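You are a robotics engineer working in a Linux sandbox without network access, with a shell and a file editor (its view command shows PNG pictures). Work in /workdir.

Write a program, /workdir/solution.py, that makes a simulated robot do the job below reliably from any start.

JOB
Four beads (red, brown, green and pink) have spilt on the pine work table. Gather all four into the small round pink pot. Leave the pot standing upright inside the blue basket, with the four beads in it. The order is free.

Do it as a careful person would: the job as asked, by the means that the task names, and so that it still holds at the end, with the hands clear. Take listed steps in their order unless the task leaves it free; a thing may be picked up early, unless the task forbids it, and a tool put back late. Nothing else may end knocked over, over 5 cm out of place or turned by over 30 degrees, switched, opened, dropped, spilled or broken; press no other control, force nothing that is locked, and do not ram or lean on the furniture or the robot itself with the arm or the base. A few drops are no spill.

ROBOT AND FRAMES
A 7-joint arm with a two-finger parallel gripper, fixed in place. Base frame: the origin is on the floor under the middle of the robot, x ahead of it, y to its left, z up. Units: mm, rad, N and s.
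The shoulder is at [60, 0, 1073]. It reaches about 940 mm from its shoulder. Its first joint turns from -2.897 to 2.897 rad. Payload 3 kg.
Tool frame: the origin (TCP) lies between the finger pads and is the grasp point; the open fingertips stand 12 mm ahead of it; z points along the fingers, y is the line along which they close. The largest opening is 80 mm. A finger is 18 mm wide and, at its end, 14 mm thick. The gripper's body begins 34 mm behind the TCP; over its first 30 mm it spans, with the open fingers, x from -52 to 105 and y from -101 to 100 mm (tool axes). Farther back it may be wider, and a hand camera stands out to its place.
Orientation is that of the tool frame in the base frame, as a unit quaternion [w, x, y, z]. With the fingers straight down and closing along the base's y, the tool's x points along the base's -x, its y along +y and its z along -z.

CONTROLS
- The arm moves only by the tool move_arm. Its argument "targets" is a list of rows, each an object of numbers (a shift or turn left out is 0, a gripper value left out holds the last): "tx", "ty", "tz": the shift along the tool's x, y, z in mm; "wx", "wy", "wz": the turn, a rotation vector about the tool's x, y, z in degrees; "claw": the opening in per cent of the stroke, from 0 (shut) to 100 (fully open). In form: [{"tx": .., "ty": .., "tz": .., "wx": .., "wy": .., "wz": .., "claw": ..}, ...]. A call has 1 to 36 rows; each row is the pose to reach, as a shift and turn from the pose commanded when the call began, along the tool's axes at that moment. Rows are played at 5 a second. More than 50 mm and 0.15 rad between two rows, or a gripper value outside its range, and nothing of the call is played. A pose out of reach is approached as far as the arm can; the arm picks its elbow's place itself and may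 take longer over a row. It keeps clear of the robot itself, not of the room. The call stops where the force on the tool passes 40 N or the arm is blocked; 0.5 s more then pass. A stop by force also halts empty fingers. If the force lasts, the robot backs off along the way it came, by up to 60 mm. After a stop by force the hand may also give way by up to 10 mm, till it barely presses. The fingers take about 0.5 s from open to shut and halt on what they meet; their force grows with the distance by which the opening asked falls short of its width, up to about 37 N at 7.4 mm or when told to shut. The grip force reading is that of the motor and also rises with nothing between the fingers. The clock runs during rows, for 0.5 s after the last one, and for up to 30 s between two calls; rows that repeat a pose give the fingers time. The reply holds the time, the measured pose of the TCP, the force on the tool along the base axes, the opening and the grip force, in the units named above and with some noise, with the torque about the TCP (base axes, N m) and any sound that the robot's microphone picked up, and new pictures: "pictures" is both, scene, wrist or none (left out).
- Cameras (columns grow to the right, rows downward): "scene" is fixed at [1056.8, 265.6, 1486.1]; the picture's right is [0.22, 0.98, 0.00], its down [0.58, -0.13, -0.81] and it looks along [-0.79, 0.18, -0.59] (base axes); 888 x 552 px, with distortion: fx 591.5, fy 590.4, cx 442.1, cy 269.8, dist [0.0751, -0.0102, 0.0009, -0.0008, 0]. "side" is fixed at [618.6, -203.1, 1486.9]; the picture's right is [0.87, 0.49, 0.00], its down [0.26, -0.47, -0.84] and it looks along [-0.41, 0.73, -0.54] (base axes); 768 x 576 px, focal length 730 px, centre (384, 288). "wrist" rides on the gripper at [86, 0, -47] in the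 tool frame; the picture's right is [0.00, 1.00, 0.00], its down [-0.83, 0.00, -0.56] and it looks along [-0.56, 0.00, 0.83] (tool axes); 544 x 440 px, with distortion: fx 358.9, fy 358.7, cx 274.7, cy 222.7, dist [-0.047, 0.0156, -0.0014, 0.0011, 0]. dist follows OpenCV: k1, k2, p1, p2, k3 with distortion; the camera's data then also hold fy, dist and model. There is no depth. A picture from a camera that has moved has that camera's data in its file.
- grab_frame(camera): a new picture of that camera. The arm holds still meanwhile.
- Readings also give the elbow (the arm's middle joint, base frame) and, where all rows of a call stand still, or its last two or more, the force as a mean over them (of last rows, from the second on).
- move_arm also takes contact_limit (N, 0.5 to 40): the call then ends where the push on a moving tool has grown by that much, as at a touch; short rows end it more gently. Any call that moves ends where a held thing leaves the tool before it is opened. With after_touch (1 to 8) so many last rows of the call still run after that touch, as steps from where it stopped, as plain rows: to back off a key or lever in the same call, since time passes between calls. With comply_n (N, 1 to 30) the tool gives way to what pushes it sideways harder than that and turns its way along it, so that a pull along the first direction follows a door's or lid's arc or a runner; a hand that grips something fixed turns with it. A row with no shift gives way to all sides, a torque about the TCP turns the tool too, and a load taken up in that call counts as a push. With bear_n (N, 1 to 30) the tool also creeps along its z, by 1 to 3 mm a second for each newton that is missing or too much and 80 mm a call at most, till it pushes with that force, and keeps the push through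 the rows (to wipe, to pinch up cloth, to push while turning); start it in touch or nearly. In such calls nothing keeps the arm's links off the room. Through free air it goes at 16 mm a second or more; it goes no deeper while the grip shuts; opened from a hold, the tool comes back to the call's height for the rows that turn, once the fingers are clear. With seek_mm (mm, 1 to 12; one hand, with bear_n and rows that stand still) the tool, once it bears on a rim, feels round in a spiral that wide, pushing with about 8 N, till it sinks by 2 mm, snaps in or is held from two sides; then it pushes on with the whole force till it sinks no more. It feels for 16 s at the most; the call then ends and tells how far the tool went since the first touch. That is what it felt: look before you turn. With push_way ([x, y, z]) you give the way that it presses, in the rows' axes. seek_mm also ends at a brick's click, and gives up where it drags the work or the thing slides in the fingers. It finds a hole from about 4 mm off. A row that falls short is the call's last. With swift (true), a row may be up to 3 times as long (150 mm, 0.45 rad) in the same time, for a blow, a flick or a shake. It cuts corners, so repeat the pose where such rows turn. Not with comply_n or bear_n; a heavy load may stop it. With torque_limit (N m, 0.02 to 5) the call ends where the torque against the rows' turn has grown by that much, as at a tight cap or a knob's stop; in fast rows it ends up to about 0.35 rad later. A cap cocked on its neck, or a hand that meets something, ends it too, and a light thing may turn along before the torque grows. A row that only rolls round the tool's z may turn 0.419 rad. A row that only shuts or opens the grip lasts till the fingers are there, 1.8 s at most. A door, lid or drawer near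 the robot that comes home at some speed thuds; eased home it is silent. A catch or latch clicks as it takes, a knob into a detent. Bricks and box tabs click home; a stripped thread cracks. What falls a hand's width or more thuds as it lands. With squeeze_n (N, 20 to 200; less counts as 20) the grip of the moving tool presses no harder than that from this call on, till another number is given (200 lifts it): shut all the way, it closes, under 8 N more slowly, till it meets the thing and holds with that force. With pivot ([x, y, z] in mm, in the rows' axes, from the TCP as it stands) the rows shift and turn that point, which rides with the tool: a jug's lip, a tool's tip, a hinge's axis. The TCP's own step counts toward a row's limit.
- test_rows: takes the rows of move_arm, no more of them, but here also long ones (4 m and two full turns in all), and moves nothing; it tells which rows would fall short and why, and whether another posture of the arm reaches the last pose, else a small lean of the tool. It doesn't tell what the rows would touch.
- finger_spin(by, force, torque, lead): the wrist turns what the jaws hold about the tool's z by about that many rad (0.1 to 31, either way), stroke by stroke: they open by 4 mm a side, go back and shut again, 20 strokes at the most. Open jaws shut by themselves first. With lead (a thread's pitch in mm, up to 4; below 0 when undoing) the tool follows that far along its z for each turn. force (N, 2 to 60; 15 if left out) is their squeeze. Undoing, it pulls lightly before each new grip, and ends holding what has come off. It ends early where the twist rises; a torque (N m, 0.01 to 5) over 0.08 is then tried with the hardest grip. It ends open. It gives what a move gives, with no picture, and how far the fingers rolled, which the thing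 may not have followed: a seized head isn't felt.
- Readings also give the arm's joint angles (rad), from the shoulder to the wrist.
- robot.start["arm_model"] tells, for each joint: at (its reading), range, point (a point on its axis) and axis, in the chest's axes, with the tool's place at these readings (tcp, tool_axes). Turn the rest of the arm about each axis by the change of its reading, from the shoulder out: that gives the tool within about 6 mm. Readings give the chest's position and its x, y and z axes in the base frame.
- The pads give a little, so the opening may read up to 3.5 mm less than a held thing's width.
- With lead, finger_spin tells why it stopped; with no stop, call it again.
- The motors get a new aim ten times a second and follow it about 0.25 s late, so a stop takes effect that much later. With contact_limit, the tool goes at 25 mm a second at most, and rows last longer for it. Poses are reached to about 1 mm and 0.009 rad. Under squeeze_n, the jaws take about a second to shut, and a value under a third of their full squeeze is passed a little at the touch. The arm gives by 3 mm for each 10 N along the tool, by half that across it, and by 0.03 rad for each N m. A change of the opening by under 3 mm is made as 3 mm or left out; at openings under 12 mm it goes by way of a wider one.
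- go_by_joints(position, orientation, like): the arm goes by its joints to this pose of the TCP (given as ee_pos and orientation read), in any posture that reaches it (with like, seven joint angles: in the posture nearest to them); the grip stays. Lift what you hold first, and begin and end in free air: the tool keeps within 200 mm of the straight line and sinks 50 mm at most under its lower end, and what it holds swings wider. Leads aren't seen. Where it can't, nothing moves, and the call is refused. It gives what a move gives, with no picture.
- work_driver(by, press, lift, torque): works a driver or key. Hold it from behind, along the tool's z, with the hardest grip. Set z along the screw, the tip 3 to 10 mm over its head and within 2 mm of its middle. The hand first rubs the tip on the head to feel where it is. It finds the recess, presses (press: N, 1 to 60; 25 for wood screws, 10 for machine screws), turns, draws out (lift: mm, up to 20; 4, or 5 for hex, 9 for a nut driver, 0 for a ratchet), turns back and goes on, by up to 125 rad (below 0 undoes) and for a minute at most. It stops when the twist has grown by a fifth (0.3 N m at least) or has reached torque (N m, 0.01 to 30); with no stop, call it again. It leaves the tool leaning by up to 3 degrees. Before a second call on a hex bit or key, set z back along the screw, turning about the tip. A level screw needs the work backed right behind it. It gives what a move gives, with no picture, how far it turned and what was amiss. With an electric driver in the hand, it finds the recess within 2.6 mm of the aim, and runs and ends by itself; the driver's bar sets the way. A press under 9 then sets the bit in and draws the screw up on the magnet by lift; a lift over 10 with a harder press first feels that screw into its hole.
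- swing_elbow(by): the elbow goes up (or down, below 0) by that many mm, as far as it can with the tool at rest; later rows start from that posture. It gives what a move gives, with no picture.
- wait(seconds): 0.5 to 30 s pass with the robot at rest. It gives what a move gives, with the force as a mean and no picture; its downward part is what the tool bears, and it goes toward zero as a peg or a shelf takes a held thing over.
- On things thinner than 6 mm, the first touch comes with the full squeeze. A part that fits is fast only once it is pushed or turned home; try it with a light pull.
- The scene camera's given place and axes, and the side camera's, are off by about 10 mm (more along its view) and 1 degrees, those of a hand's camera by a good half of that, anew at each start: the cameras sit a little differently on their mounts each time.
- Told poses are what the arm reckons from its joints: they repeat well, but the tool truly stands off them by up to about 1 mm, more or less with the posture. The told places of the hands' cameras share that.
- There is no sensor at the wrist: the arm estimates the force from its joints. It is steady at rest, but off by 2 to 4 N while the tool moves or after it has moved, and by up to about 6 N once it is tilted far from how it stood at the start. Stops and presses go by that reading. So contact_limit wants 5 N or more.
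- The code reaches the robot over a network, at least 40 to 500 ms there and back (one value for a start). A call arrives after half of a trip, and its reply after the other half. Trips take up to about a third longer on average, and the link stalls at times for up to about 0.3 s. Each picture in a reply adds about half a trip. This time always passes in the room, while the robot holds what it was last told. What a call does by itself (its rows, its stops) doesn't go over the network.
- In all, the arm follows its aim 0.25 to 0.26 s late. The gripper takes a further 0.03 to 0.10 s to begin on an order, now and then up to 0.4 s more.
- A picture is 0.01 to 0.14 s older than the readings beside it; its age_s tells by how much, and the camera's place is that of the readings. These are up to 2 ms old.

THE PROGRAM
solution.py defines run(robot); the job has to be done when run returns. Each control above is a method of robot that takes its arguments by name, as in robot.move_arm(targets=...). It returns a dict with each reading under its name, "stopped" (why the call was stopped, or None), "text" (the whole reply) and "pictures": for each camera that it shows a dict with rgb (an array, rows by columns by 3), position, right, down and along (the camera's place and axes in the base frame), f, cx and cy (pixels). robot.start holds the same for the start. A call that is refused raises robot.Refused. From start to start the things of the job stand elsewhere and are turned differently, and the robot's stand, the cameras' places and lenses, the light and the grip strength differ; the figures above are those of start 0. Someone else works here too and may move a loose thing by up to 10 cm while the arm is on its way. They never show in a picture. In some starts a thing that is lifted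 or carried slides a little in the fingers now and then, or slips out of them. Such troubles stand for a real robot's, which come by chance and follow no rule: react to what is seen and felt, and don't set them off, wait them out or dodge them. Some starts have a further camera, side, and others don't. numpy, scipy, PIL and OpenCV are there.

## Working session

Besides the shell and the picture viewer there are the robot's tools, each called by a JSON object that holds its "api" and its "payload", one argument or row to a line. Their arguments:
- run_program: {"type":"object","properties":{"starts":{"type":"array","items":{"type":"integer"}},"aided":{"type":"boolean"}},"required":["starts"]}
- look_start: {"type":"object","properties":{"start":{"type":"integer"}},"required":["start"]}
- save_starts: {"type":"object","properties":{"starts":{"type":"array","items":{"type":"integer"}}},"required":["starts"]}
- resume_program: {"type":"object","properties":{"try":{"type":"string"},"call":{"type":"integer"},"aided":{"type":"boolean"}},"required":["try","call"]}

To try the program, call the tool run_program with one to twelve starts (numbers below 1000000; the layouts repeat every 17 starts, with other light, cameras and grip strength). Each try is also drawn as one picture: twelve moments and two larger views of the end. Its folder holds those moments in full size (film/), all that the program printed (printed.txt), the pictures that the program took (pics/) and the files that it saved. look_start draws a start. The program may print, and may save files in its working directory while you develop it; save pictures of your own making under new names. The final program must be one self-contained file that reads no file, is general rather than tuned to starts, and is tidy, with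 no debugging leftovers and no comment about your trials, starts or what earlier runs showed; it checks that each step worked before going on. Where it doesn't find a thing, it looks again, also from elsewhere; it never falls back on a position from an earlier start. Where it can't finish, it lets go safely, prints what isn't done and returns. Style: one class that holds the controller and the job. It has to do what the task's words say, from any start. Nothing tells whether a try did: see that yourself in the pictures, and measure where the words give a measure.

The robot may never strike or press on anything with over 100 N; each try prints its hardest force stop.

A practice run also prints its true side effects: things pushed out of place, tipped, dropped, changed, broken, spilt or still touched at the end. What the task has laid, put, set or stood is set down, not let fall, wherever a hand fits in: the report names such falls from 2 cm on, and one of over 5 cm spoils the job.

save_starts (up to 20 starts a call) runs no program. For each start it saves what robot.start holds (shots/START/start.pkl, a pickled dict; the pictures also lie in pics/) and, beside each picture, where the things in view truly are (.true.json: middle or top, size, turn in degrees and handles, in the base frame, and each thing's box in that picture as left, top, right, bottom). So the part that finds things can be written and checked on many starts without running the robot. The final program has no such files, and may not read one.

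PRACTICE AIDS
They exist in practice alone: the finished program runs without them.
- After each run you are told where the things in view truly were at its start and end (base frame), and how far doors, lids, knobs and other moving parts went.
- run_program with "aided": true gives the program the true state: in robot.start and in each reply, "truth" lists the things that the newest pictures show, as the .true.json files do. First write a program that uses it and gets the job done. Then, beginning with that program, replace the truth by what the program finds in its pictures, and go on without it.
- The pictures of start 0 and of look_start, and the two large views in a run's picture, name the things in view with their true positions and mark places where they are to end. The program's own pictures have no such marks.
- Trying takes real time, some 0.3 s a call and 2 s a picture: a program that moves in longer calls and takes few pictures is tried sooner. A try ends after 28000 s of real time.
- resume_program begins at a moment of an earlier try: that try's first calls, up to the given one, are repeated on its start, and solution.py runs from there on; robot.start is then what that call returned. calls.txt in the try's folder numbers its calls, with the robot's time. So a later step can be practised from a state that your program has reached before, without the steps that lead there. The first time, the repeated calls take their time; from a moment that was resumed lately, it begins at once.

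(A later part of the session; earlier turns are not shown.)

```bash
cd /workdir/runs/003_start0; ls . pics film; cut -c1-330 printed.txt | head -50; cat calls.txt | head -30 | cut -c1-200
```

```text
.:
calls.txt
film
film.png
log.pkl
pics
printed.txt
solution.py

film:
00_0s.png
01_8s.png
02_16s.png
03_23s.png
04_29s.png
05_30s.png
06_31s.png
07_33s.png
08_35s.png
09_36s.png
10_39s.png
11_39s.png

pics:
000_scene.json
000_scene.png
000_side.json
000_side.png
000_wrist.json
000_wrist.png
001_wrist.json
001_wrist.png
002_wrist.json
002_wrist.png
003_wrist.json
003_wrist.png
005_wrist.json
005_wrist.png
006_wrist.json
006_wrist.png
007_wrist.json
007_wrist.png
009_wrist.json
009_wrist.png
010_wrist.json
010_wrist.png
011_wrist.json
011_wrist.png
012_wrist.json
012_wrist.png
025_scene.json
025_scene.png
025_wrist.json
025_wrist.png
026_scene.json
026_scene.png
026_wrist.json
026_wrist.png
027_scene.json
027_scene.png
027_wrist.json
027_wrist.png
028_scene.json
028_scene.png
028_wrist.json
028_wrist.png
029_scene.json
029_scene.png
029_wrist.json
029_wrist.png
030_scene.json
030_scene.png
030_wrist.json
030_wrist.png
031_scene.json
031_scene.png
031_wrist.json
031_wrist.png
[{'name': 'big bead', 'centre': [392.0, 363.0, 768.0], 'size': [19.0, 19.0, 16.0], 'yaw': 20.0, 'tilt': 0, 'foot_top_z': [760.0, 776.0]}, {'name': 'bead pot', 'centre': [233.0, 494.0, 780.0], 'size': [86.0, 84.0, 40.0], 'yaw': -36.0, 'tilt': 0, 'foot_top_z': [760.0, 800.0]}, {'name': 'big bead', 'centre': [631.0, 569.0, 768.0], 
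view to [ 316.62  463.95 1075.18] err [ 0.08 -0.55 -0.08] [-0.13  0.07  0.13] F [-0.5, -1.0, 1.6] q [1.36, 0.284, -0.407, 1.669, 0.236, 1.724, 0.216] None
time: 2.8
ee_pos: [316.7, 463.4, 1075.1]
orientation: [-0.244, -0.329, 0.908, -0.088]
force: [-0.5, -1.0, 1.6]
moment: [0.07, -0.16, -0.16]
gripper_width: 80.0
gripper_force: 0.0
joint angles: [1.36, 0.284, -0.407, 1.669, 0.236, 1.724, 0.216]
elbow: [126.2, 150.9, 1355.0]
joints allow a turn about the tool's z of: [1.92, -3.84]
chest position: [0.2, 0.1, 1073.2]
chest axes: [[1.0, -0.0001, 0.0001], [0.0001, 1.0, -0.0001], [-0.0001, 0.0001, 1.0]]
dict_keys(['stopped', 'text', 'time', 'ee_pos', 'orientation', 'force', 'moment', 'gripper_width', 'gripper_force', 'joint angles', 'elbow', "joints allow a turn about the tool's z of", 'chest position', 'chest axes', 'truth', 'pictures'])
view to [200.54 450.   985.91] err [-0.14 -0.3  -0.11] [ 0.   -0.23 -0.23] F [0.4, 0.0, 0.5] q [1.515, -0.115, -0.244, 2.438, -0.044, 0.815, 1.297] None
view to [260.2  392.17 999.75] err [0.5  0.23 0.55] [-0.02  0.35  0.14] F [0.3, 0.1, 0.7] q [1.567, -0.162, -0.426, 2.405, -0.192, 1.042, -0.483] None
view to [ 265.22  444.46 1006.3 ] err [-0.32 -0.06  0.1 ] [ 0.33 -0.41 -0.19] F [0.1, -1.0, 1.9] q [1.593, -0.087, -0.356, 2.354, -0.473, 0.927, -1.26] None
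view to [222.3  533.65 872.92] err [ 0.3   0.15 -0.52] [-0.1   0.33  0.21] F [0.2, 1.5, 0.7] q [1.644, 0.639, -0.346, 1.695, -0.038, 1.388, -0.421] None
view to [  42.    770.61 1033.72] err [ 0.2  -3.51  0.68] [-0.08 -0.22 -0.08] F [1.3, -0.9, -0.8] q [1.651, 1.033, -0.182, 0.543, 0.157, 1.658, -0.012] None
view to [  79.74  805.02 1039.75] err [-37.54 -37.52  -5.35] [-5.11 -5.08 39.6 ] F [0.1, -0.2, -0.5] q [1.653, 1.035, -0.182, 0.538, 0.157, 1.658, -0.012] None
view to [ 42.   800.97 978.45] err [  0.2  -33.47  55.95] [ -0.07 -15.22  -0.09] F [0.2, -0.2, -0.5] q [1.651, 1.035, -0.182, 0.539, 0.157, 1.658, -0.012] None
view to [ 141.35  785.66 1001.1 ] err [0.25 0.34 0.4 ] [ 0.12  0.1  -0.02] F [0.3, -0.5, -0.3] q [1.438, 1.002, 0.072, 0.693, -0.063, 1.447, -1.482] None
view to [ 51.75 704.71 927.53] err [-0.25 -0.31  0.07] [-0.09  0.07 -0.05] F [-0.4, -0.1, -0.2] q [1.655, 0.524, -0.084, 1.794, 0.154, 0.574, -0.276] None
 to [ 300  450 1100] err [-1.  -0.6 -0.4] [-0.26  0.01 -0.05] F [-1.0, -0.4, -0.6] q [1.503, -0.148, -0.405, 2.152, -0.061, 1.126, 0.255] None
790 0 {'stopped': None, 'text': 'every row is in reach', 'every row is in reach': '', 'pictures': {}}
800 0 {'stopped': None, 'text': 'every row is in reach', 'every row is in reach': '', 'pictures': {}}
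810 0 {'stopped': None, 'text': 'would fall short: row 1 (row 1: the arm is stretched; short by 8.0 mm and 0.0 rad; no clear posture reaches the last pose from here; it does with the tool turned by [0.524, -0.052, 0.0] rad about the base axes)', 'would fall short': 'row 1 (row 1: the arm is stretched; short by 8.0 mm and 0.0 rad
830 0 {'stopped': None, 'text': 'would fall short: row 1 (row 1: the arm is stretched; short by 34.0 mm and 0.017 rad; no clear posture reaches the last pose from here; it does with the tool turned by [0.332, -0.401, 0.0] rad about the base axes)', 'would fall short': 'row 1 (row 1: the arm is stretched; short by 34.0 mm and 0.0
850 -15 {'stopped': None, 'text': 'every row is in reach', 'every row is in reach': '', 'pictures': {}}
850 15 {'stopped': None, 'text': 'would fall short: row 1 (row 1: the arm is stretched; short by 120.0 mm and 0.07 rad; no clear posture reaches the last pose from here)', 'would fall short': 'row 1 (row 1: the arm is stretched; short by 120.0 mm and 0.07 rad; no clear posture reaches the last pose from here)', 'pictures': {}}
870 -30 {'stopped': None, 'text': 'every row is in reach', 'every row is in reach': '', 'pictures': {}}
870 30 {'stopped': None, 'text': 'would fall short: row 1 (row 1: the arm is stretched; short by 190.0 mm and 0.209 rad; no clear posture reaches the last pose from here)', 'would fall short': 'row 1 (row 1: the arm is stretched; short by 190.0 mm and 0.209 rad; no clear posture reaches the last pose from here)', 'pictures': {}}
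280 0 {'stopped': None, 'text': 'every row is in reach', 'every row is in reach': '', 'pictures': {}}
250 0 {'stopped': None, 'text': 'every row is in reach', 'every row is in reach': '', 'pictures': {}}
hand to [ 726.09  339.31 1217.92] err [-35.19   7.19  -7.52] [ 0.08 -0.35 -4.65] F [-0.5, 1.6, 0.9] q [0.663, 0.862, -0.567, 0.443, 0.44, 1.887, 0.553] None
hand to [ 726.09  339.31 1217.92] err [-34.69   6.69  -7.82] [ 0.08 -0.35 -4.77] F [-0.2, -1.4, -0.2] q [0.663, 0.86, -0.565, 0.449, 0.438, 1.883, 0.552] None
hand to [ 726.09  339.31 1217.92] err [-32.79   4.49  -8.52] [ -0.2   -0.16 -86.69] F [0.0, -3.2, 0.5] q [0.646, 0.86, -0.525, 0.442, 0.41, 1.883, 0.695] None
hand to [ 726.09  339.31 1217.92] err [-0.39  0.59 -0.32] [-0.05  0.03 -0.07] F [0.0, -0.2, -1.5] q [1.103, 0.489, -0.759, 1.309, 0.005, 1.047, 0.691] None
hand to [ 726.09  339.31 1217.92] err [-1.59 -1.11 -1.12] [  0.07 -38.55   0.13] F [0.1, -1.0, -0.4] q [0.639, 0.859, -0.482, 0.452, 0.283, 1.749, 0.625] None
hand to [ 726.09  339.31 1217.92] err [-2.59 -1.41 -1.32] [-29.93 -30.23 -86.14] F [1.3, -0.3, 0.5] q [0.623, 0.881, -0.473, 0.403, 0.284, 1.775, 0.63] None
hand to [ 726.09  339.31 1217.92] err [ 0.31 -0.11 -0.32] [-0.07  0.17  0.35] F [1.3, 0.1, 1.0] q [1.346, 0.705, -1.22, 1.297, 0.415, 1.091, 2.072] None
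1 2.8 s move_arm
2 5.0 s move_arm
3 8.3 s move_arm
4 10.7 s move_arm
5 13.1 s move_arm
6 15.7 s move_arm
7 16.4 s move_arm
8 17.2 s move_arm
9 20.0 s move_arm
10 22.6 s move_arm
11 25.2 s move_arm
12 25.2 s test_rows
13 25.2 s test_rows
14 25.3 s test_rows
15 25.3 s test_rows
16 25.4 s test_rows
17 25.4 s test_rows
18 25.5 s test_rows
19 25.5 s test_rows
20 25.6 s test_rows
21 25.6 s test_rows
22 28.8 s move_arm
23 30.4 s move_arm
24 31.4 s move_arm
25 33.1 s move_arm
26 34.8 s move_arm
27 35.7 s move_arm
28 39.2 s move_arm
```

View /workdir/runs/003_start0/film.png

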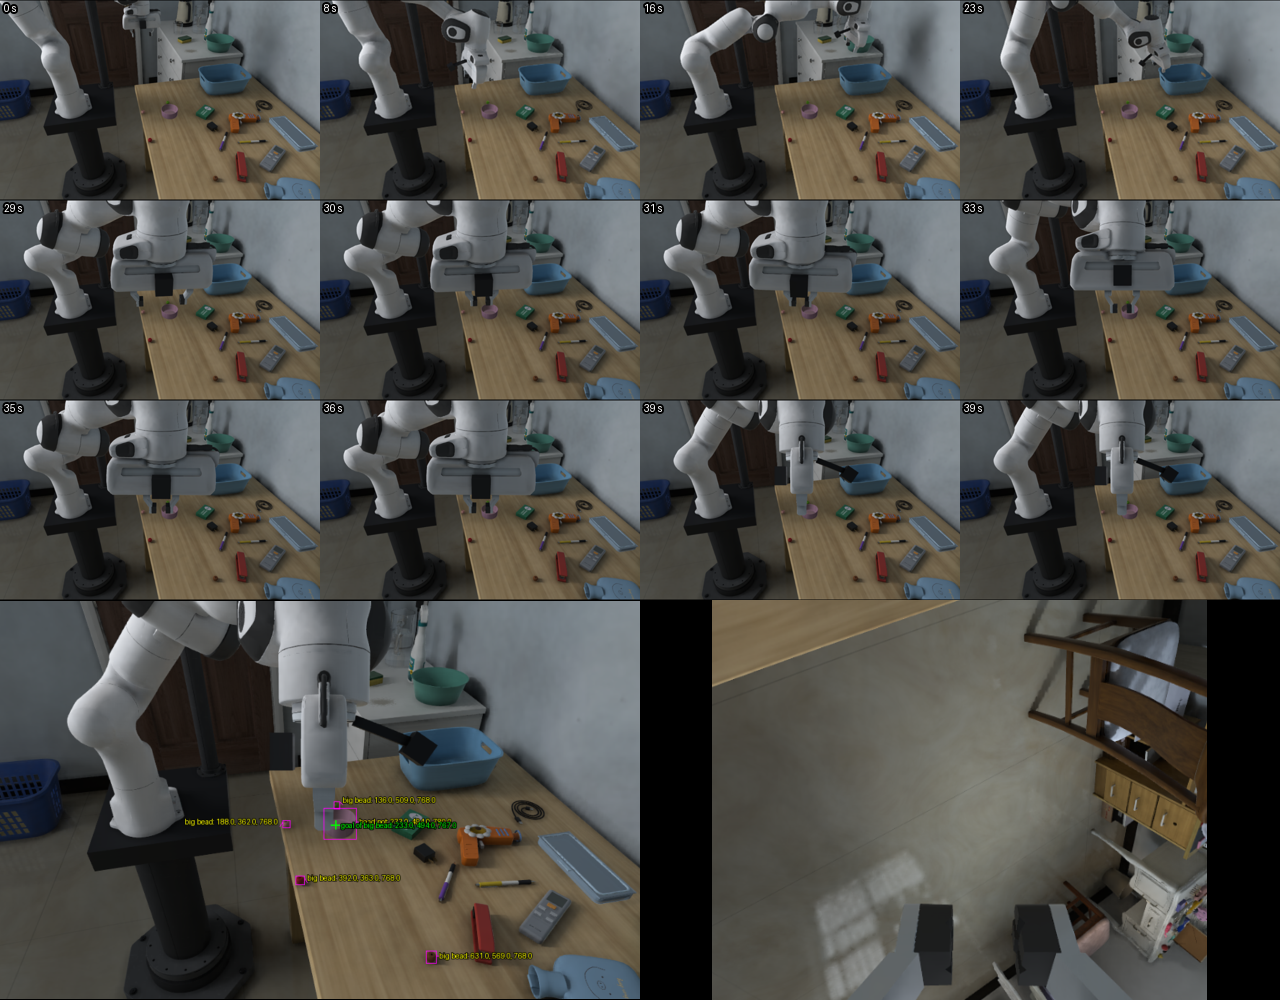

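```bash
cd /workdir; cat > dev/util.py <<'E'
import pickle,numpy as np,cv2
from scipy.spatial.transform import Rotation as Rot
np.set_printoptions(suppress=True,precision=2,linewidth=200)
def pose(rep):
    q=rep['orientation']; return np.array(rep['ee_pos']),Rot.from_quat([q[1],q[2],q[3],q[0]]).as_matrix()
def proj(p,X):
    d=np.asarray(X,float)-p['position']; z=d@p['along']; x=d@p['right']/z; y=d@p['down']/z
    if 'dist' in p:
        k1,k2,p1,p2,k3=p['dist']; r=x*x+y*y; g=1+r*(k1+r*(k2+r*k3))
        x,y=x*g+2*p1*x*y+p2*(r+2*x*x),y*g+p1*(r+2*y*y)+2*p2*x*y
    return np.stack([p['cx']+p['f']*x,p['cy']+p.get('fy',p['f'])*y],-1)
def tile(ims,n,path):
    ims=list(ims)
    while len(ims)%n: ims.append(ims[0]*0)
    cv2.imwrite(path,np.vstack([np.hstack(ims[i:i+n]) for i in range(0,len(ims),n)]))
E
python3 - <<'E'
import sys; sys.path.insert(0,'/workdir/dev')
from util import *
L=pickle.load(open('/workdir/runs/003_start0/log.pkl','rb'))
H=[r for t,r in L if t=='hand']
out=[]
for r,ax in [(H[3],1),(H[6],0)]:
    p,R=pose(r); a,z=np.meshgrid(np.arange(-120,120,0.25),np.arange(-150,30,0.25))
    X=p+a[...,None]*R[:,ax]+z[...,None]*R[:,2]
    uv=proj(r['pictures']['scene'],X).astype(np.float32)
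    im=cv2.remap(r['pictures']['scene']['rgb'][...,::-1],uv[...,0],uv[...,1],cv2.INTER_CUBIC); im=(255*(im/255.)**0.6).astype(np.uint8)
    for k in range(-120,120,10):
        for m in range(-150,30,10): cv2.circle(im,((k+120)*4,(m+150)*4),2 if k%50 or m%50 else 4,(0,0,255) if k==0 or m==0 else (0,255,255),-1)
    out.append(im); print(r['gripper_width'],R.T@(r['pictures']['scene']['position']-p))
tile(out,2,'/workdir/pics/hand2.png')
tile([r['pictures']['wrist']['rgb'][...,::-1] for t,r in L if t=='view'][:10],4,'/workdir/pics/views.png')
E
```

```text
19.2 [-428.09   -0.93  -63.06]
19.2 [  2.82 427.47 -62.72]
```

View /workdir/pics/hand2.png

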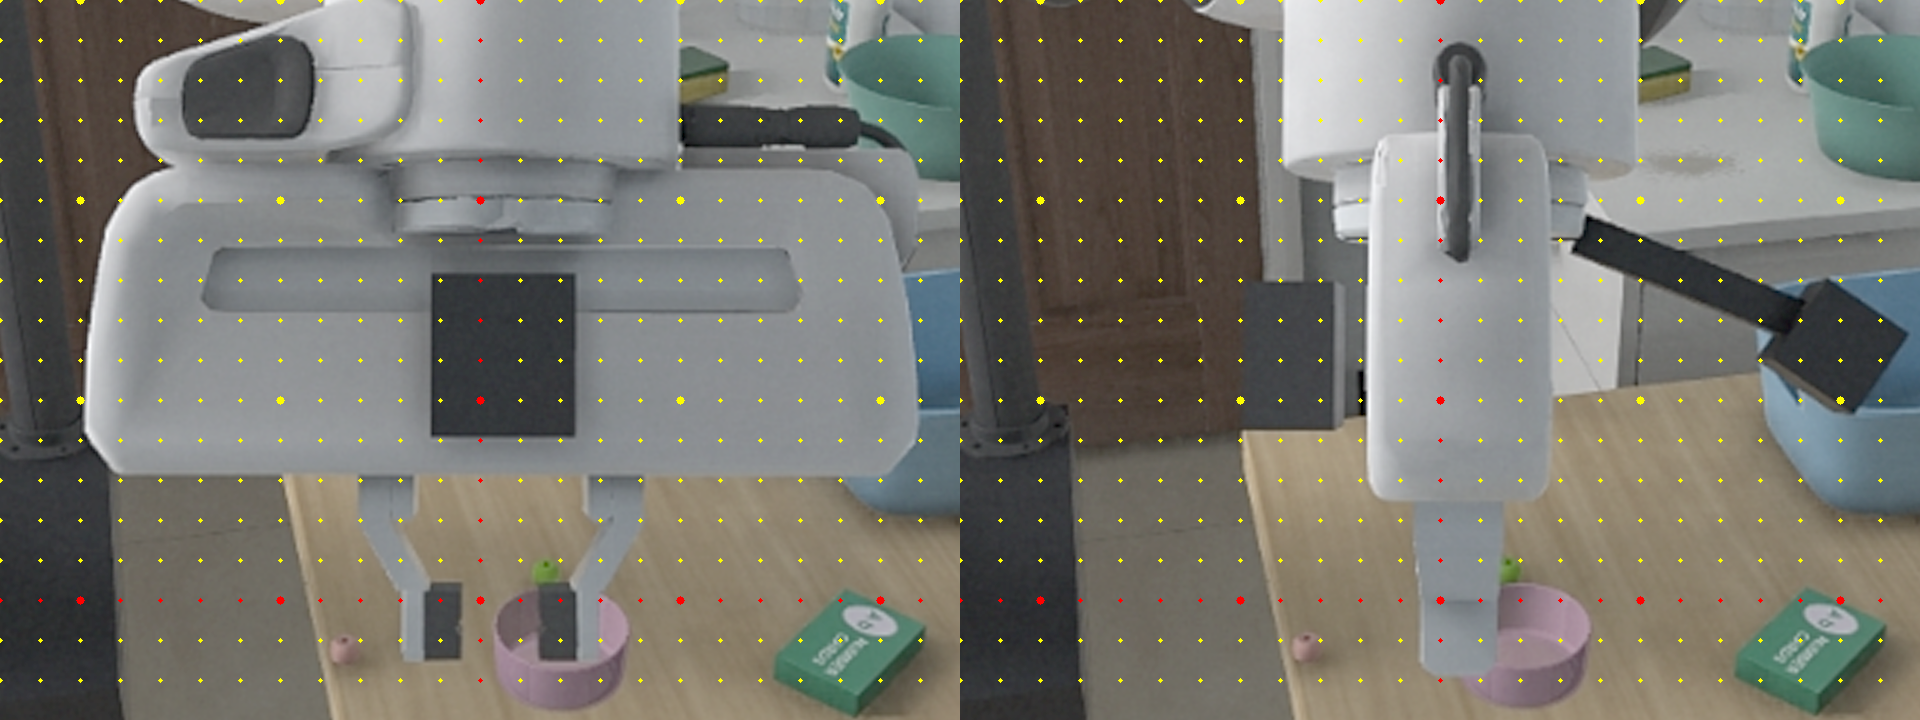

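View /workdir/pics/views.png

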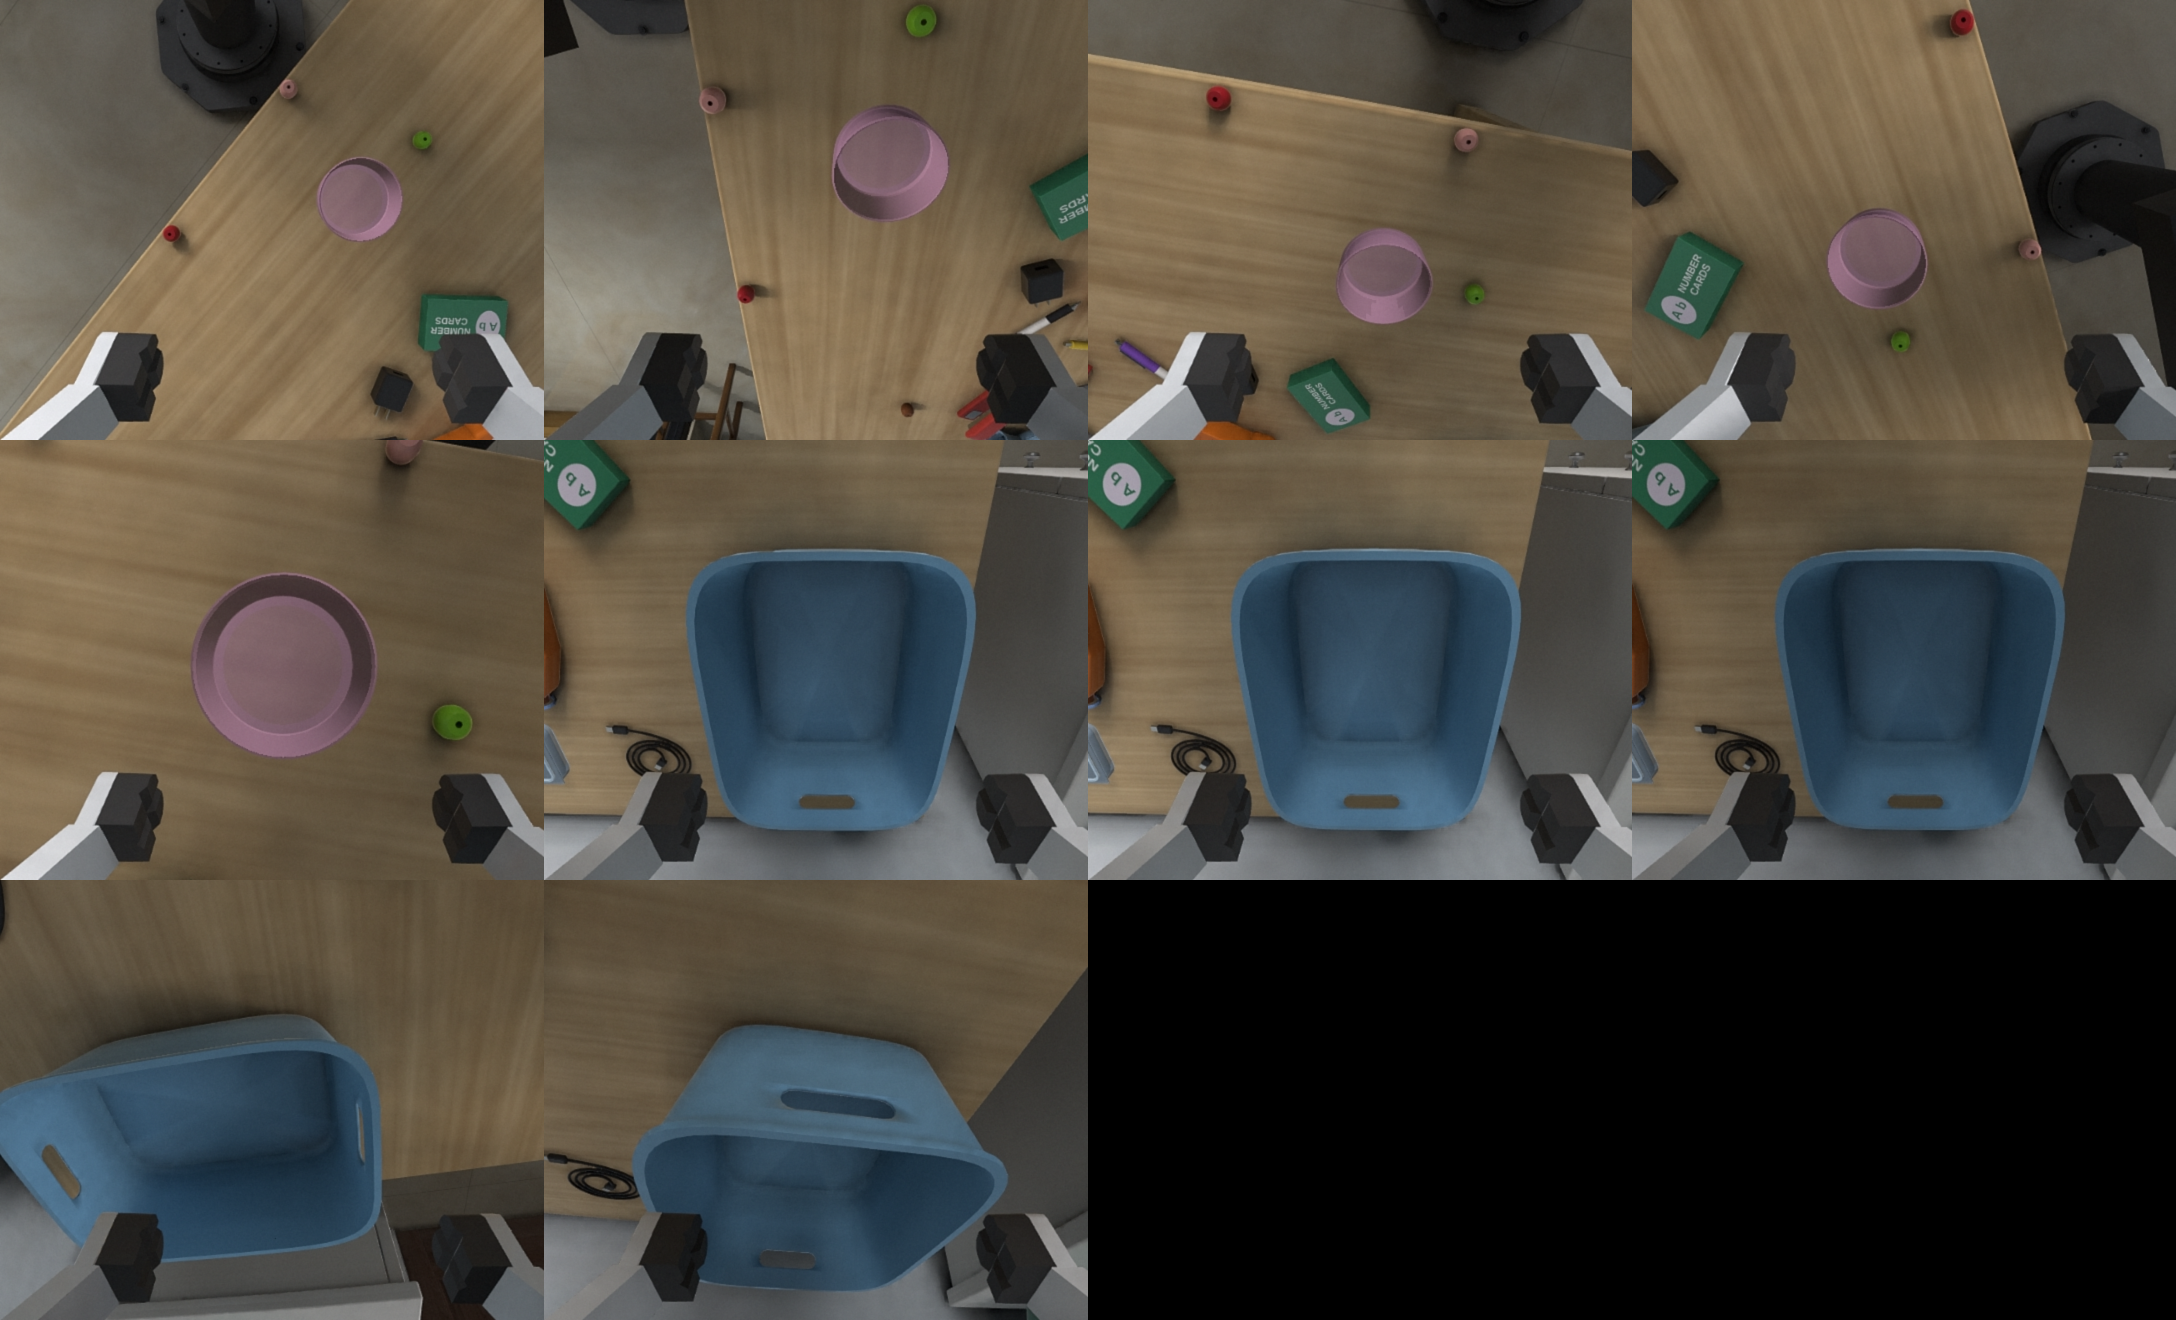

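```bash
cd /workdir; cat > dev/col.py <<'E'
import sys,json; sys.path.insert(0,'/workdir/dev')
from util import *
def chroma(rgb):
    l=np.log(cv2.GaussianBlur(rgb.astype(np.float32),(0,0),0.8)+4)
    return np.stack([l[...,0]-l[...,1],l[...,2]-l[...,1],l.mean(-1)],-1)
crops=[]; S={k:[] for k in 'red brown green pink pot wood'.split()}
for i in range(34):
    s=pickle.load(open(f'shots/{i}/start.pkl','rb'))
    for cam in ['wrist','scene','side']:
        p=s['pictures'][cam]; c=chroma(p['rgb'])
        T=json.load(open(f'shots/{i}/pics/000_{cam}.true.json'))['things']
        beads=[t for t in T if t['name']=='big bead']; pot=[t for t in T if t['name']=='bead pot']
        if len(beads)<4 or not pot: continue
        b=pot[0]['box']; w=b[2]-b[0]
        wood=np.median(c[max(0,b[1]-w//2):b[3]+w//2,max(0,b[0]-w//2):b[2]+w//2].reshape(-1,3),0)
        S['wood'].append(wood)
        for n,t in zip('red brown green pink pot'.split(),beads+pot):
            b=t['box']; u,v=(b[0]+b[2])//2,(b[1]+b[3])//2; r=max(1,(b[2]-b[0])//4)
            if not(r<u<c.shape[1]-r and r<v<c.shape[0]-r): continue
            S[n].append(np.median(c[v-r:v+r+1,u-r:u+r+1].reshape(-1,3),0)-wood)
            if cam=='wrist' and n!='pot':
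                crops.append(cv2.resize(cv2.getRectSubPix(p['rgb'][...,::-1].copy(),(36,36),(float(u),float(v))),(108,108),interpolation=cv2.INTER_CUBIC))
for k,v in S.items(): print(k,len(v),'\n',np.percentile(v,[2,10,50,90,98],axis=0).T)
tile(crops,12,'pics/crops.png')
L=pickle.load(open('/workdir/runs/003_start0/log.pkl','rb'))
for t,r in L:
    if 'wrist' in r.get('pictures',{}):
        p,R=pose(r); w=r['pictures']['wrist']; print(R.T@(w['position']-p),(R.T@w['along'])*100,w['age_s'],w['rgb'].mean((0,1)))
E
python3 dev/col.py
```

```text
Traceback (most recent call last):
  File "/workdir/dev/col.py", line 18, in <module>
    b=t['box']; u,v=(b[0]+b[2])//2,(b[1]+b[3])//2; r=max(1,(b[2]-b[0])//4)
      ~^^^^^^^
KeyError: 'box'
```

View /workdir/pics/crops.png

```text
The path /workdir/pics/crops.png does not exist. Please provide a valid path.
```

```bash
cd /workdir; sed -i "s/if len(beads)<4 or not pot: continue/if len(beads)<4 or not pot or 'box' not in pot[0]: continue/; s/            b=t\['box'\]; u,v/            if 'box' not in t: continue\n            b=t['box']; u,v/" dev/col.py; python3 dev/col.py
```

```text
red 92 
 [[ 0.8   0.93  1.05  1.12  1.15]
 [ 0.24  0.27  0.33  0.37  0.39]
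 [-1.17 -1.1  -0.93 -0.74 -0.64]]
brown 92 
 [[ 0.24  0.27  0.3   0.32  0.33]
 [-0.23 -0.19 -0.15 -0.09 -0.05]
 [-1.13 -1.04 -0.86 -0.65 -0.54]]
green 89 
 [[-0.57 -0.55 -0.53 -0.51 -0.5 ]
 [-1.08 -1.05 -0.98 -0.92 -0.88]
 [-0.95 -0.82 -0.52 -0.26 -0.22]]
pink 91 
 [[ 0.15  0.16  0.18  0.2   0.21]
 [ 0.15  0.18  0.21  0.23  0.24]
 [-0.45 -0.33 -0.06  0.15  0.2 ]]
pot 93 
 [[ 0.06  0.07  0.08  0.1   0.12]
 [ 0.31  0.33  0.35  0.39  0.41]
 [-0.42 -0.2   0.15  0.18  0.19]]
wood 95 
 [[ 0.03  0.06  0.11  0.15  0.16]
 [-0.3  -0.28 -0.24 -0.19 -0.17]
 [ 4.44  4.53  4.66  4.8   4.89]]
[ 85.8   0.3 -47.3] [-56.23  -0.02  82.7 ] 0.017 [90.55 81.37 67.63]
[ 85.6   -0.1  -47.27] [-56.32   0.08  82.63] 0.04 [110.71  98.45  80.53]
[ 85.81   0.44 -47.14] [-56.17   0.04  82.74] 0.028 [105.72  93.76  76.79]
[ 85.25  -0.09 -46.96] [-56.4    0.19  82.58] 0.03 [102.76  89.96  72.37]
[ 85.72  -0.3  -47.3 ] [-56.25  -0.01  82.69] 0.019 [96.03 84.67 68.06]
[ 85.52  -0.07 -46.95] [-56.39   0.08  82.59] 0.017 [109.8   93.17  73.97]
[ 85.34  -0.01 -47.25] [-56.26   0.03  82.67] 0.033 [81.48 84.35 81.64]
[ 85.26  -0.08 -47.27] [-56.21   0.07  82.7 ] 0.039 [85.67 88.68 85.85]
[ 85.33  -0.01 -47.15] [-56.32  -0.04  82.62] 0.022 [71.04 73.6  71.18]
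[ 86.15  -0.33 -47.34] [-56.32   0.02  82.64] 0.045 [75.71 77.03 73.13]
[ 85.62  -0.08 -47.16] [-56.24  -0.06  82.68] 0.044 [75.91 77.37 73.78]
[ 85.43   0.64 -46.92] [-56.1    0.11  82.78] 0.043 [107.55  98.31  83.62]
[ 85.47   0.4  -47.32] [-56.07   0.04  82.81] 0.042 [108.1   99.15  84.29]
[ 85.87   0.3  -47.24] [-56.18   0.02  82.72] 0.043 [103.79  95.08  80.72]
[ 85.95   0.21 -47.26] [-56.16   0.03  82.74] 0.042 [98.35 95.59 90.02]
[ 85.92   0.07 -47.1 ] [-56.3    0.09  82.64] 0.038 [109.62 101.16  87.31]
[ 85.78   0.34 -46.92] [-56.29   0.13  82.65] 0.038 [105.65  97.43  83.97]
[ 86.    -0.26 -46.97] [-56.26  -0.04  82.66] 0.047 [95.35 89.7  79.51]
```

View /workdir/pics/crops.png

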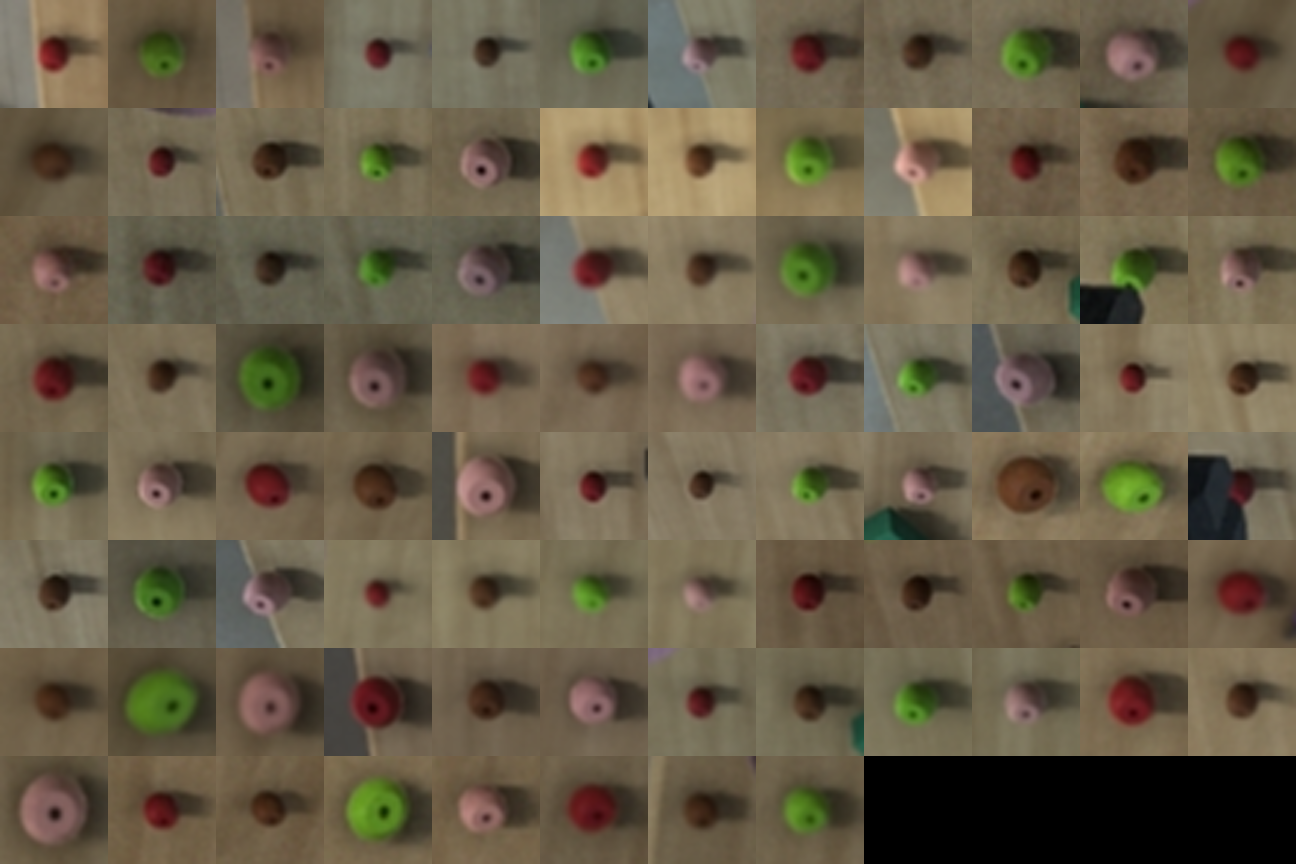

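```bash
cd /workdir; cat > dev/col2.py <<'E'
import sys,json; sys.path.insert(0,'/workdir/dev')
from util import *
def chroma(rgb):
    l=np.log(cv2.GaussianBlur(rgb.astype(np.float32),(0,0),1.0)+4)
    return np.stack([l[...,0]-l[...,1],l[...,2]-l[...,1],l.mean(-1)],-1)
def wood(c):
    x=c[::3,::3].reshape(-1,3); m=np.array([0.13,-0.27])
    for r in (0.12,0.1,0.08,0.06,0.05,0.05):
        k=(np.linalg.norm(x[:,:2]-m,axis=1)<r)&(x[:,2]>3.7); m=np.median(x[k,:2],0)
    return np.median(x[k],0),k.mean()
L=pickle.load(open('/workdir/runs/003_start0/log.pkl','rb'))
P=[r['pictures']['wrist'] for t,r in L if 'wrist' in r.get('pictures',{})]
for p in P[:11]: print(*wood(chroma(p['rgb'])))
P=[P[i] for i in (1,2,6)]+[pickle.load(open(f'shots/{i}/start.pkl','rb'))['pictures'][c] for i,c in [(1,'wrist'),(4,'wrist'),(5,'wrist'),(7,'wrist'),(24,'wrist'),(5,'scene'),(10,'scene'),(13,'scene'),(8,'scene')]]
out=[]
for p in P:
    c=chroma(p['rgb']); w,k=wood(c); c=c-w
    im=np.stack([128+c[...,1]*600,128+0*c[...,2],128+c[...,0]*600],-1).clip(0,255).astype(np.uint8)
    out.append(cv2.resize(im,(480,390),interpolation=cv2.INTER_AREA)); print(w,k)
tile(out,4,'pics/chroma.png')
E
python3 dev/col2.py
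```

```text
[ 0.16 -0.28  4.63] 0.380802870598789
[ 0.16 -0.29  4.65] 0.5297525603648052
[ 0.15 -0.28  4.56] 0.5274351498841294
[ 0.16 -0.28  4.59] 0.5912013156911116
[ 0.16 -0.29  4.57] 0.5961351573596472
[ 0.16 -0.29  4.54] 0.7759961127308066
[ 0.14 -0.26  4.56] 0.29057337220602525
[ 0.14 -0.26  4.61] 0.2910592808551992
[ 0.14 -0.27  4.43] 0.28896613590491144
[ 0.15 -0.28  4.43] 0.38013007400762505
[ 0.14 -0.26  4.4 ] 0.41369514838902594
[ 0.16 -0.29  4.65] 0.5297525603648052
[ 0.15 -0.28  4.56] 0.5274351498841294
[ 0.14 -0.26  4.56] 0.29057337220602525
[ 0.02 -0.18  4.67] 0.2748747850788667
[ 0.09 -0.24  4.62] 0.4651267100246692
[ 0.13 -0.31  4.92] 0.2790236973910443
[ 0.02 -0.19  4.49] 0.5487777528593855
[ 0.14 -0.26  4.41] 0.4228900351349331
[ 0.08 -0.24  4.73] 0.2788814629847238
[ 0.1  -0.25  4.7 ] 0.2513219741480611
[ 0.13 -0.24  4.7 ] 0.2577849588719154
[ 0.05 -0.22  4.63] 0.21852967097532314
```

View /workdir/pics/chroma.png

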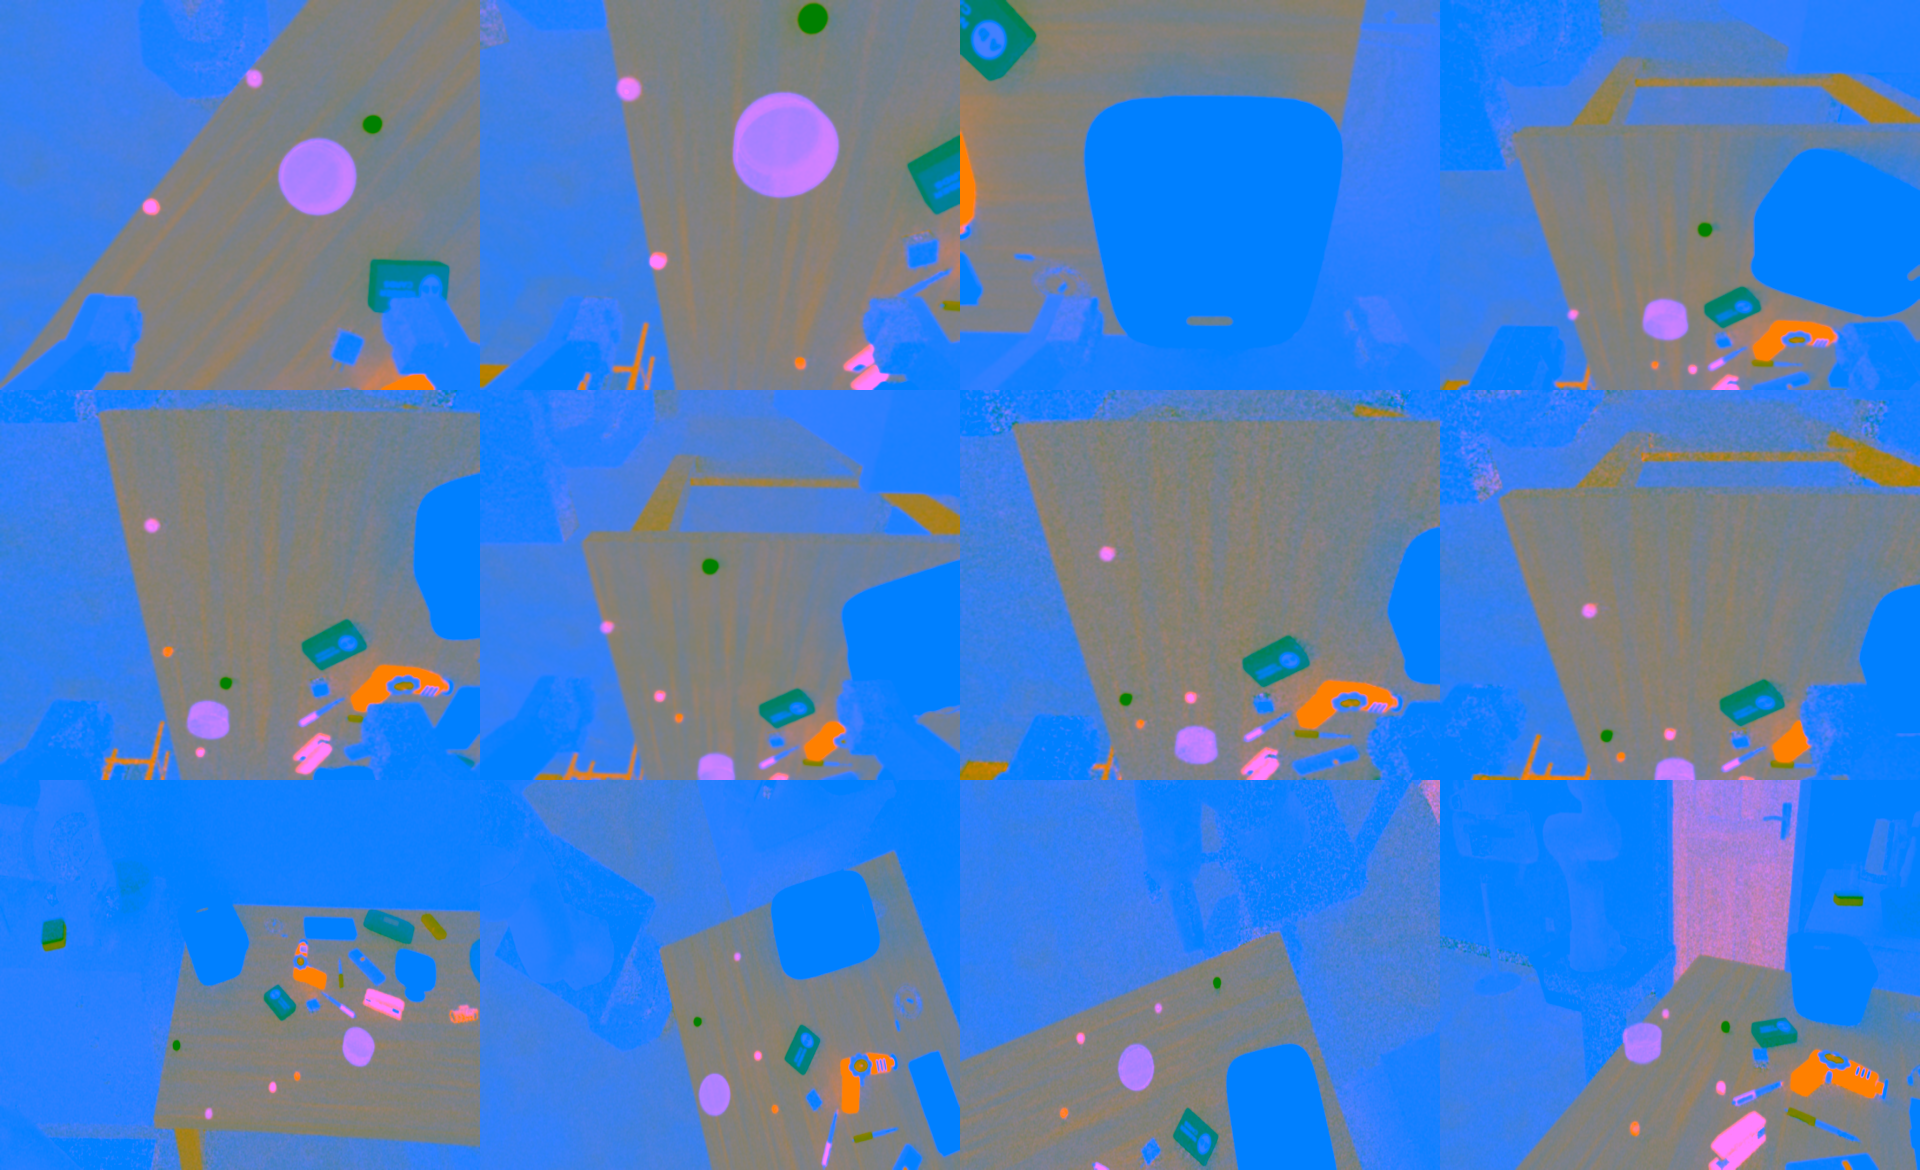

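```bash
cd /workdir; cat > dev/shape.py <<'E'
import sys,json; sys.path.insert(0,'/workdir/dev')
from util import *
from scipy.optimize import least_squares
from scipy import ndimage as ni
def chroma(rgb):
    l=np.log(cv2.GaussianBlur(rgb.astype(np.float32),(0,0),0.7)+4)
    return np.stack([l[...,0]-l[...,1],l[...,2]-l[...,1]],-1)-[.16,-.285]
L=pickle.load(open('/workdir/runs/003_start0/log.pkl','rb'))
P=[r['pictures']['wrist'] for t,r in L if t=='view']
def corr(p,m):
    A=np.stack([p['right'],p['down'],p['along']],1); q=dict(p); q['position']=p['position']+A@m[:3]
    A=A@Rot.from_rotvec(m[3:6]/1000).as_matrix(); q['right'],q['down'],q['along']=A.T; return q
B={'red':((1.05,.33),(392,363,768)),'brown':((.3,-.15),(631,569,768)),'green':((-.53,-.98),(136,509,768)),'pink':((.18,.21),(188,362,768))}
obs=[]
for i,p in enumerate(P[:5]):
    c=chroma(p['rgb'])
    for n,(col,X) in B.items():
        u=proj(p,X); col=np.array(col); a=c@col/(col@col)
        if n=='pink': a=c[...,0]/col[0]
        lab,k=ni.label(a>.5); 
        if not(15<u[0]<530 and 15<u[1]<425): continue
        cs=np.array(ni.center_of_mass(lab>0,lab,range(1,k+1)))[:,::-1]; ar=np.bincount(lab.ravel())[1:]
        d=np.linalg.norm(cs-u,axis=1)+1e3*(ar<50); j=d.argmin()
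        if d[j]<20: obs.append((i,n,cs[j],ar[j]))
r=least_squares(lambda m:np.concatenate([proj(corr(P[i],m),B[n][1])-u for i,n,u,a in obs]),np.zeros(6),loss='soft_l1')
print(r.x); 
for o,e in zip(obs,r.fun.reshape(-1,2)):
    p=corr(P[o[0]],r.x); d=np.array(B[o[1]][1])-p['position']; z=d@p['along']
    print(o,e,'radius',np.sqrt(o[3]/np.pi*z/np.linalg.norm(d))*z/p['f'])
Q=[corr(p,r.x) for p in P]
pickle.dump(Q,open('dev/Q.pkl','wb'))
def ortho(p,c,z,half,res):
    x,y=np.meshgrid(np.arange(-half[0],half[0],res),np.arange(-half[1],half[1],res)); uv=proj(p,np.stack([c[0]+x,c[1]-y,z+0*x],-1)).astype(np.float32)
    im=cv2.remap(p['rgb'][...,::-1],uv[...,0],uv[...,1],cv2.INTER_CUBIC); return (255*(im/255.)**0.7).astype(np.uint8)
out=[]
for z,i in [(865,5),(865,8),(764,5),(764,8)]:
    im=ortho(Q[i],(42,873),z,(120,160),1/3.5)
    for a in range(-120,120,10):
        for b in range(-160,160,10): cv2.circle(im,(int((a+120)*3.5),int((b+160)*3.5)),1 if a%50 or b%50 else 3,(0,255,255),-1)
    out.append(im[:,:])
tile(out,2,'pics/basket.png')
N=np.stack([np.cos(np.arange(180)*np.pi/90),np.sin(np.arange(180)*np.pi/90)],1)
def outline(a,b,r,z):
    t=(np.arange(64)+.5)*np.pi/32; return np.stack([np.sign(np.cos(t))*(a-r)+r*np.cos(t),np.sign(np.sin(t))*(b-r)+r*np.sin(t),z+0*t],1)
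def contour(mask):
    cs,_=cv2.findContours(cv2.resize(mask.astype(np.float32),None,fx=4,fy=4,interpolation=cv2.INTER_LINEAR).__gt__(0).astype(np.uint8),cv2.RETR_EXTERNAL,cv2.CHAIN_APPROX_NONE)
    return (max(cs,key=cv2.contourArea)[::8,0]+.5)/4-.5
def sd(p,M,pts): return ((pts@N.T)-(proj(p,M)@N.T).max(0)).max(1)
C=[(Q[i],contour(np.minimum(chroma(Q[i]['rgb'])[...,1]-.18,chroma(Q[i]['rgb'])[...,0]*5+.1))) for i in range(5)]
C=[(p,c) for p,c in C if np.linalg.norm(c.mean(0)-proj(p,(233,494,780)))<20]
f=lambda x:np.concatenate([sd(p,np.vstack([outline(x[2],x[2],x[2],x[4]),outline(x[3],x[3],x[3],760)])+[x[0],x[1],0],c) for p,c in C])
r=least_squares(f,[233,494,43,40,800],loss='soft_l1',f_scale=.5); print('pot',len(C),r.x,np.std(r.fun))
for i in (5,8,9):
    c=chroma(Q[i]['rgb']); u=proj(Q[i],(42,873,800)).astype(int); print('basket col',np.percentile(c[u[1]-40:u[1]+40,u[0]-60:u[0]+60].reshape(-1,2),[2,50,98],axis=0))
C=[(Q[i],contour(-chroma(Q[i]['rgb'])[...,0]-.38)) for i in (5,8,9)]
f=lambda x:np.concatenate([sd(p,np.vstack([outline(*x[2:6]),outline(*x[6:9],760)])@Rot.from_euler('z',x[9]).as_matrix().T+[x[0],x[1],0],c) for p,c in C])
r=least_squares(f,[42,873,100,135,50,865,75,110,35,0],loss='cauchy',f_scale=1); print('basket',r.x,np.median(abs(r.fun)))
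E
python3 dev/shape.py
```

```text
[-6.3   0.63 -4.91 -6.76 -9.3  -0.3 ]
(0, 'red', array([170.92, 232.92]), np.int64(181)) [0.09 0.06] radius 8.267308576233443
(0, 'green', array([421.75, 139.8 ]), np.int64(246)) [-0.05 -0.3 ] radius 9.106607148724963
(0, 'pink', array([287.63,  88.2 ]), np.int64(266)) [0.32 0.14] radius 9.555199768458326
(1, 'red', array([201.29, 293.96]), np.int64(205)) [ 0.09 -0.04] radius 8.41056576616931
(1, 'brown', array([362.54, 409.13]), np.int64(129)) [-0.06  0.26] radius 8.562813871892574
(1, 'green', array([376.54,  20.63]), np.int64(724)) [ 0.29 -0.07] radius 9.087273583700387
(1, 'pink', array([168.32,  99.56]), np.int64(519)) [-0.32  0.19] radius 9.040017922136201
(2, 'red', array([130.12,  97.35]), np.int64(418)) [-0.07 -0.07] radius 8.540498306015746
(2, 'green', array([386.09, 293.3 ]), np.int64(282)) [-0.11 -0.19] radius 9.180652564854595
(2, 'pink', array([377.65, 139.33]), np.int64(467)) [ 0.37 -0.05] radius 9.729271232585576
(3, 'red', array([330.22,  21.86]), np.int64(410)) [-0.17  0.2 ] radius 8.398512478963864
(3, 'green', array([268.29, 341.04]), np.int64(282)) [ 0.1  -0.12] radius 9.259938695689588
(3, 'pink', array([397.88, 248.93]), np.int64(363)) [-0.53  0.02] radius 9.684569913440743
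(4, 'green', array([451.87, 281.68]), np.int64(1006)) [-0.   -0.02] radius 9.176941502646274
pot 5 [233.19 493.98  43.18  39.66 799.65] 0.5179809402283166
basket col [[-0.55  0.48]
 [-0.51  0.5 ]
 [-0.49  0.52]]
basket col [[-0.67  0.5 ]
 [-0.55  0.51]
 [-0.52  0.56]]
basket col [[-0.58  0.44]
 [-0.53  0.5 ]
 [-0.45  0.52]]
basket [ 42.23 873.82 102.09 137.81  52.85 863.49  57.16 110.97   3.5    0.01] 0.7073944465761173
```

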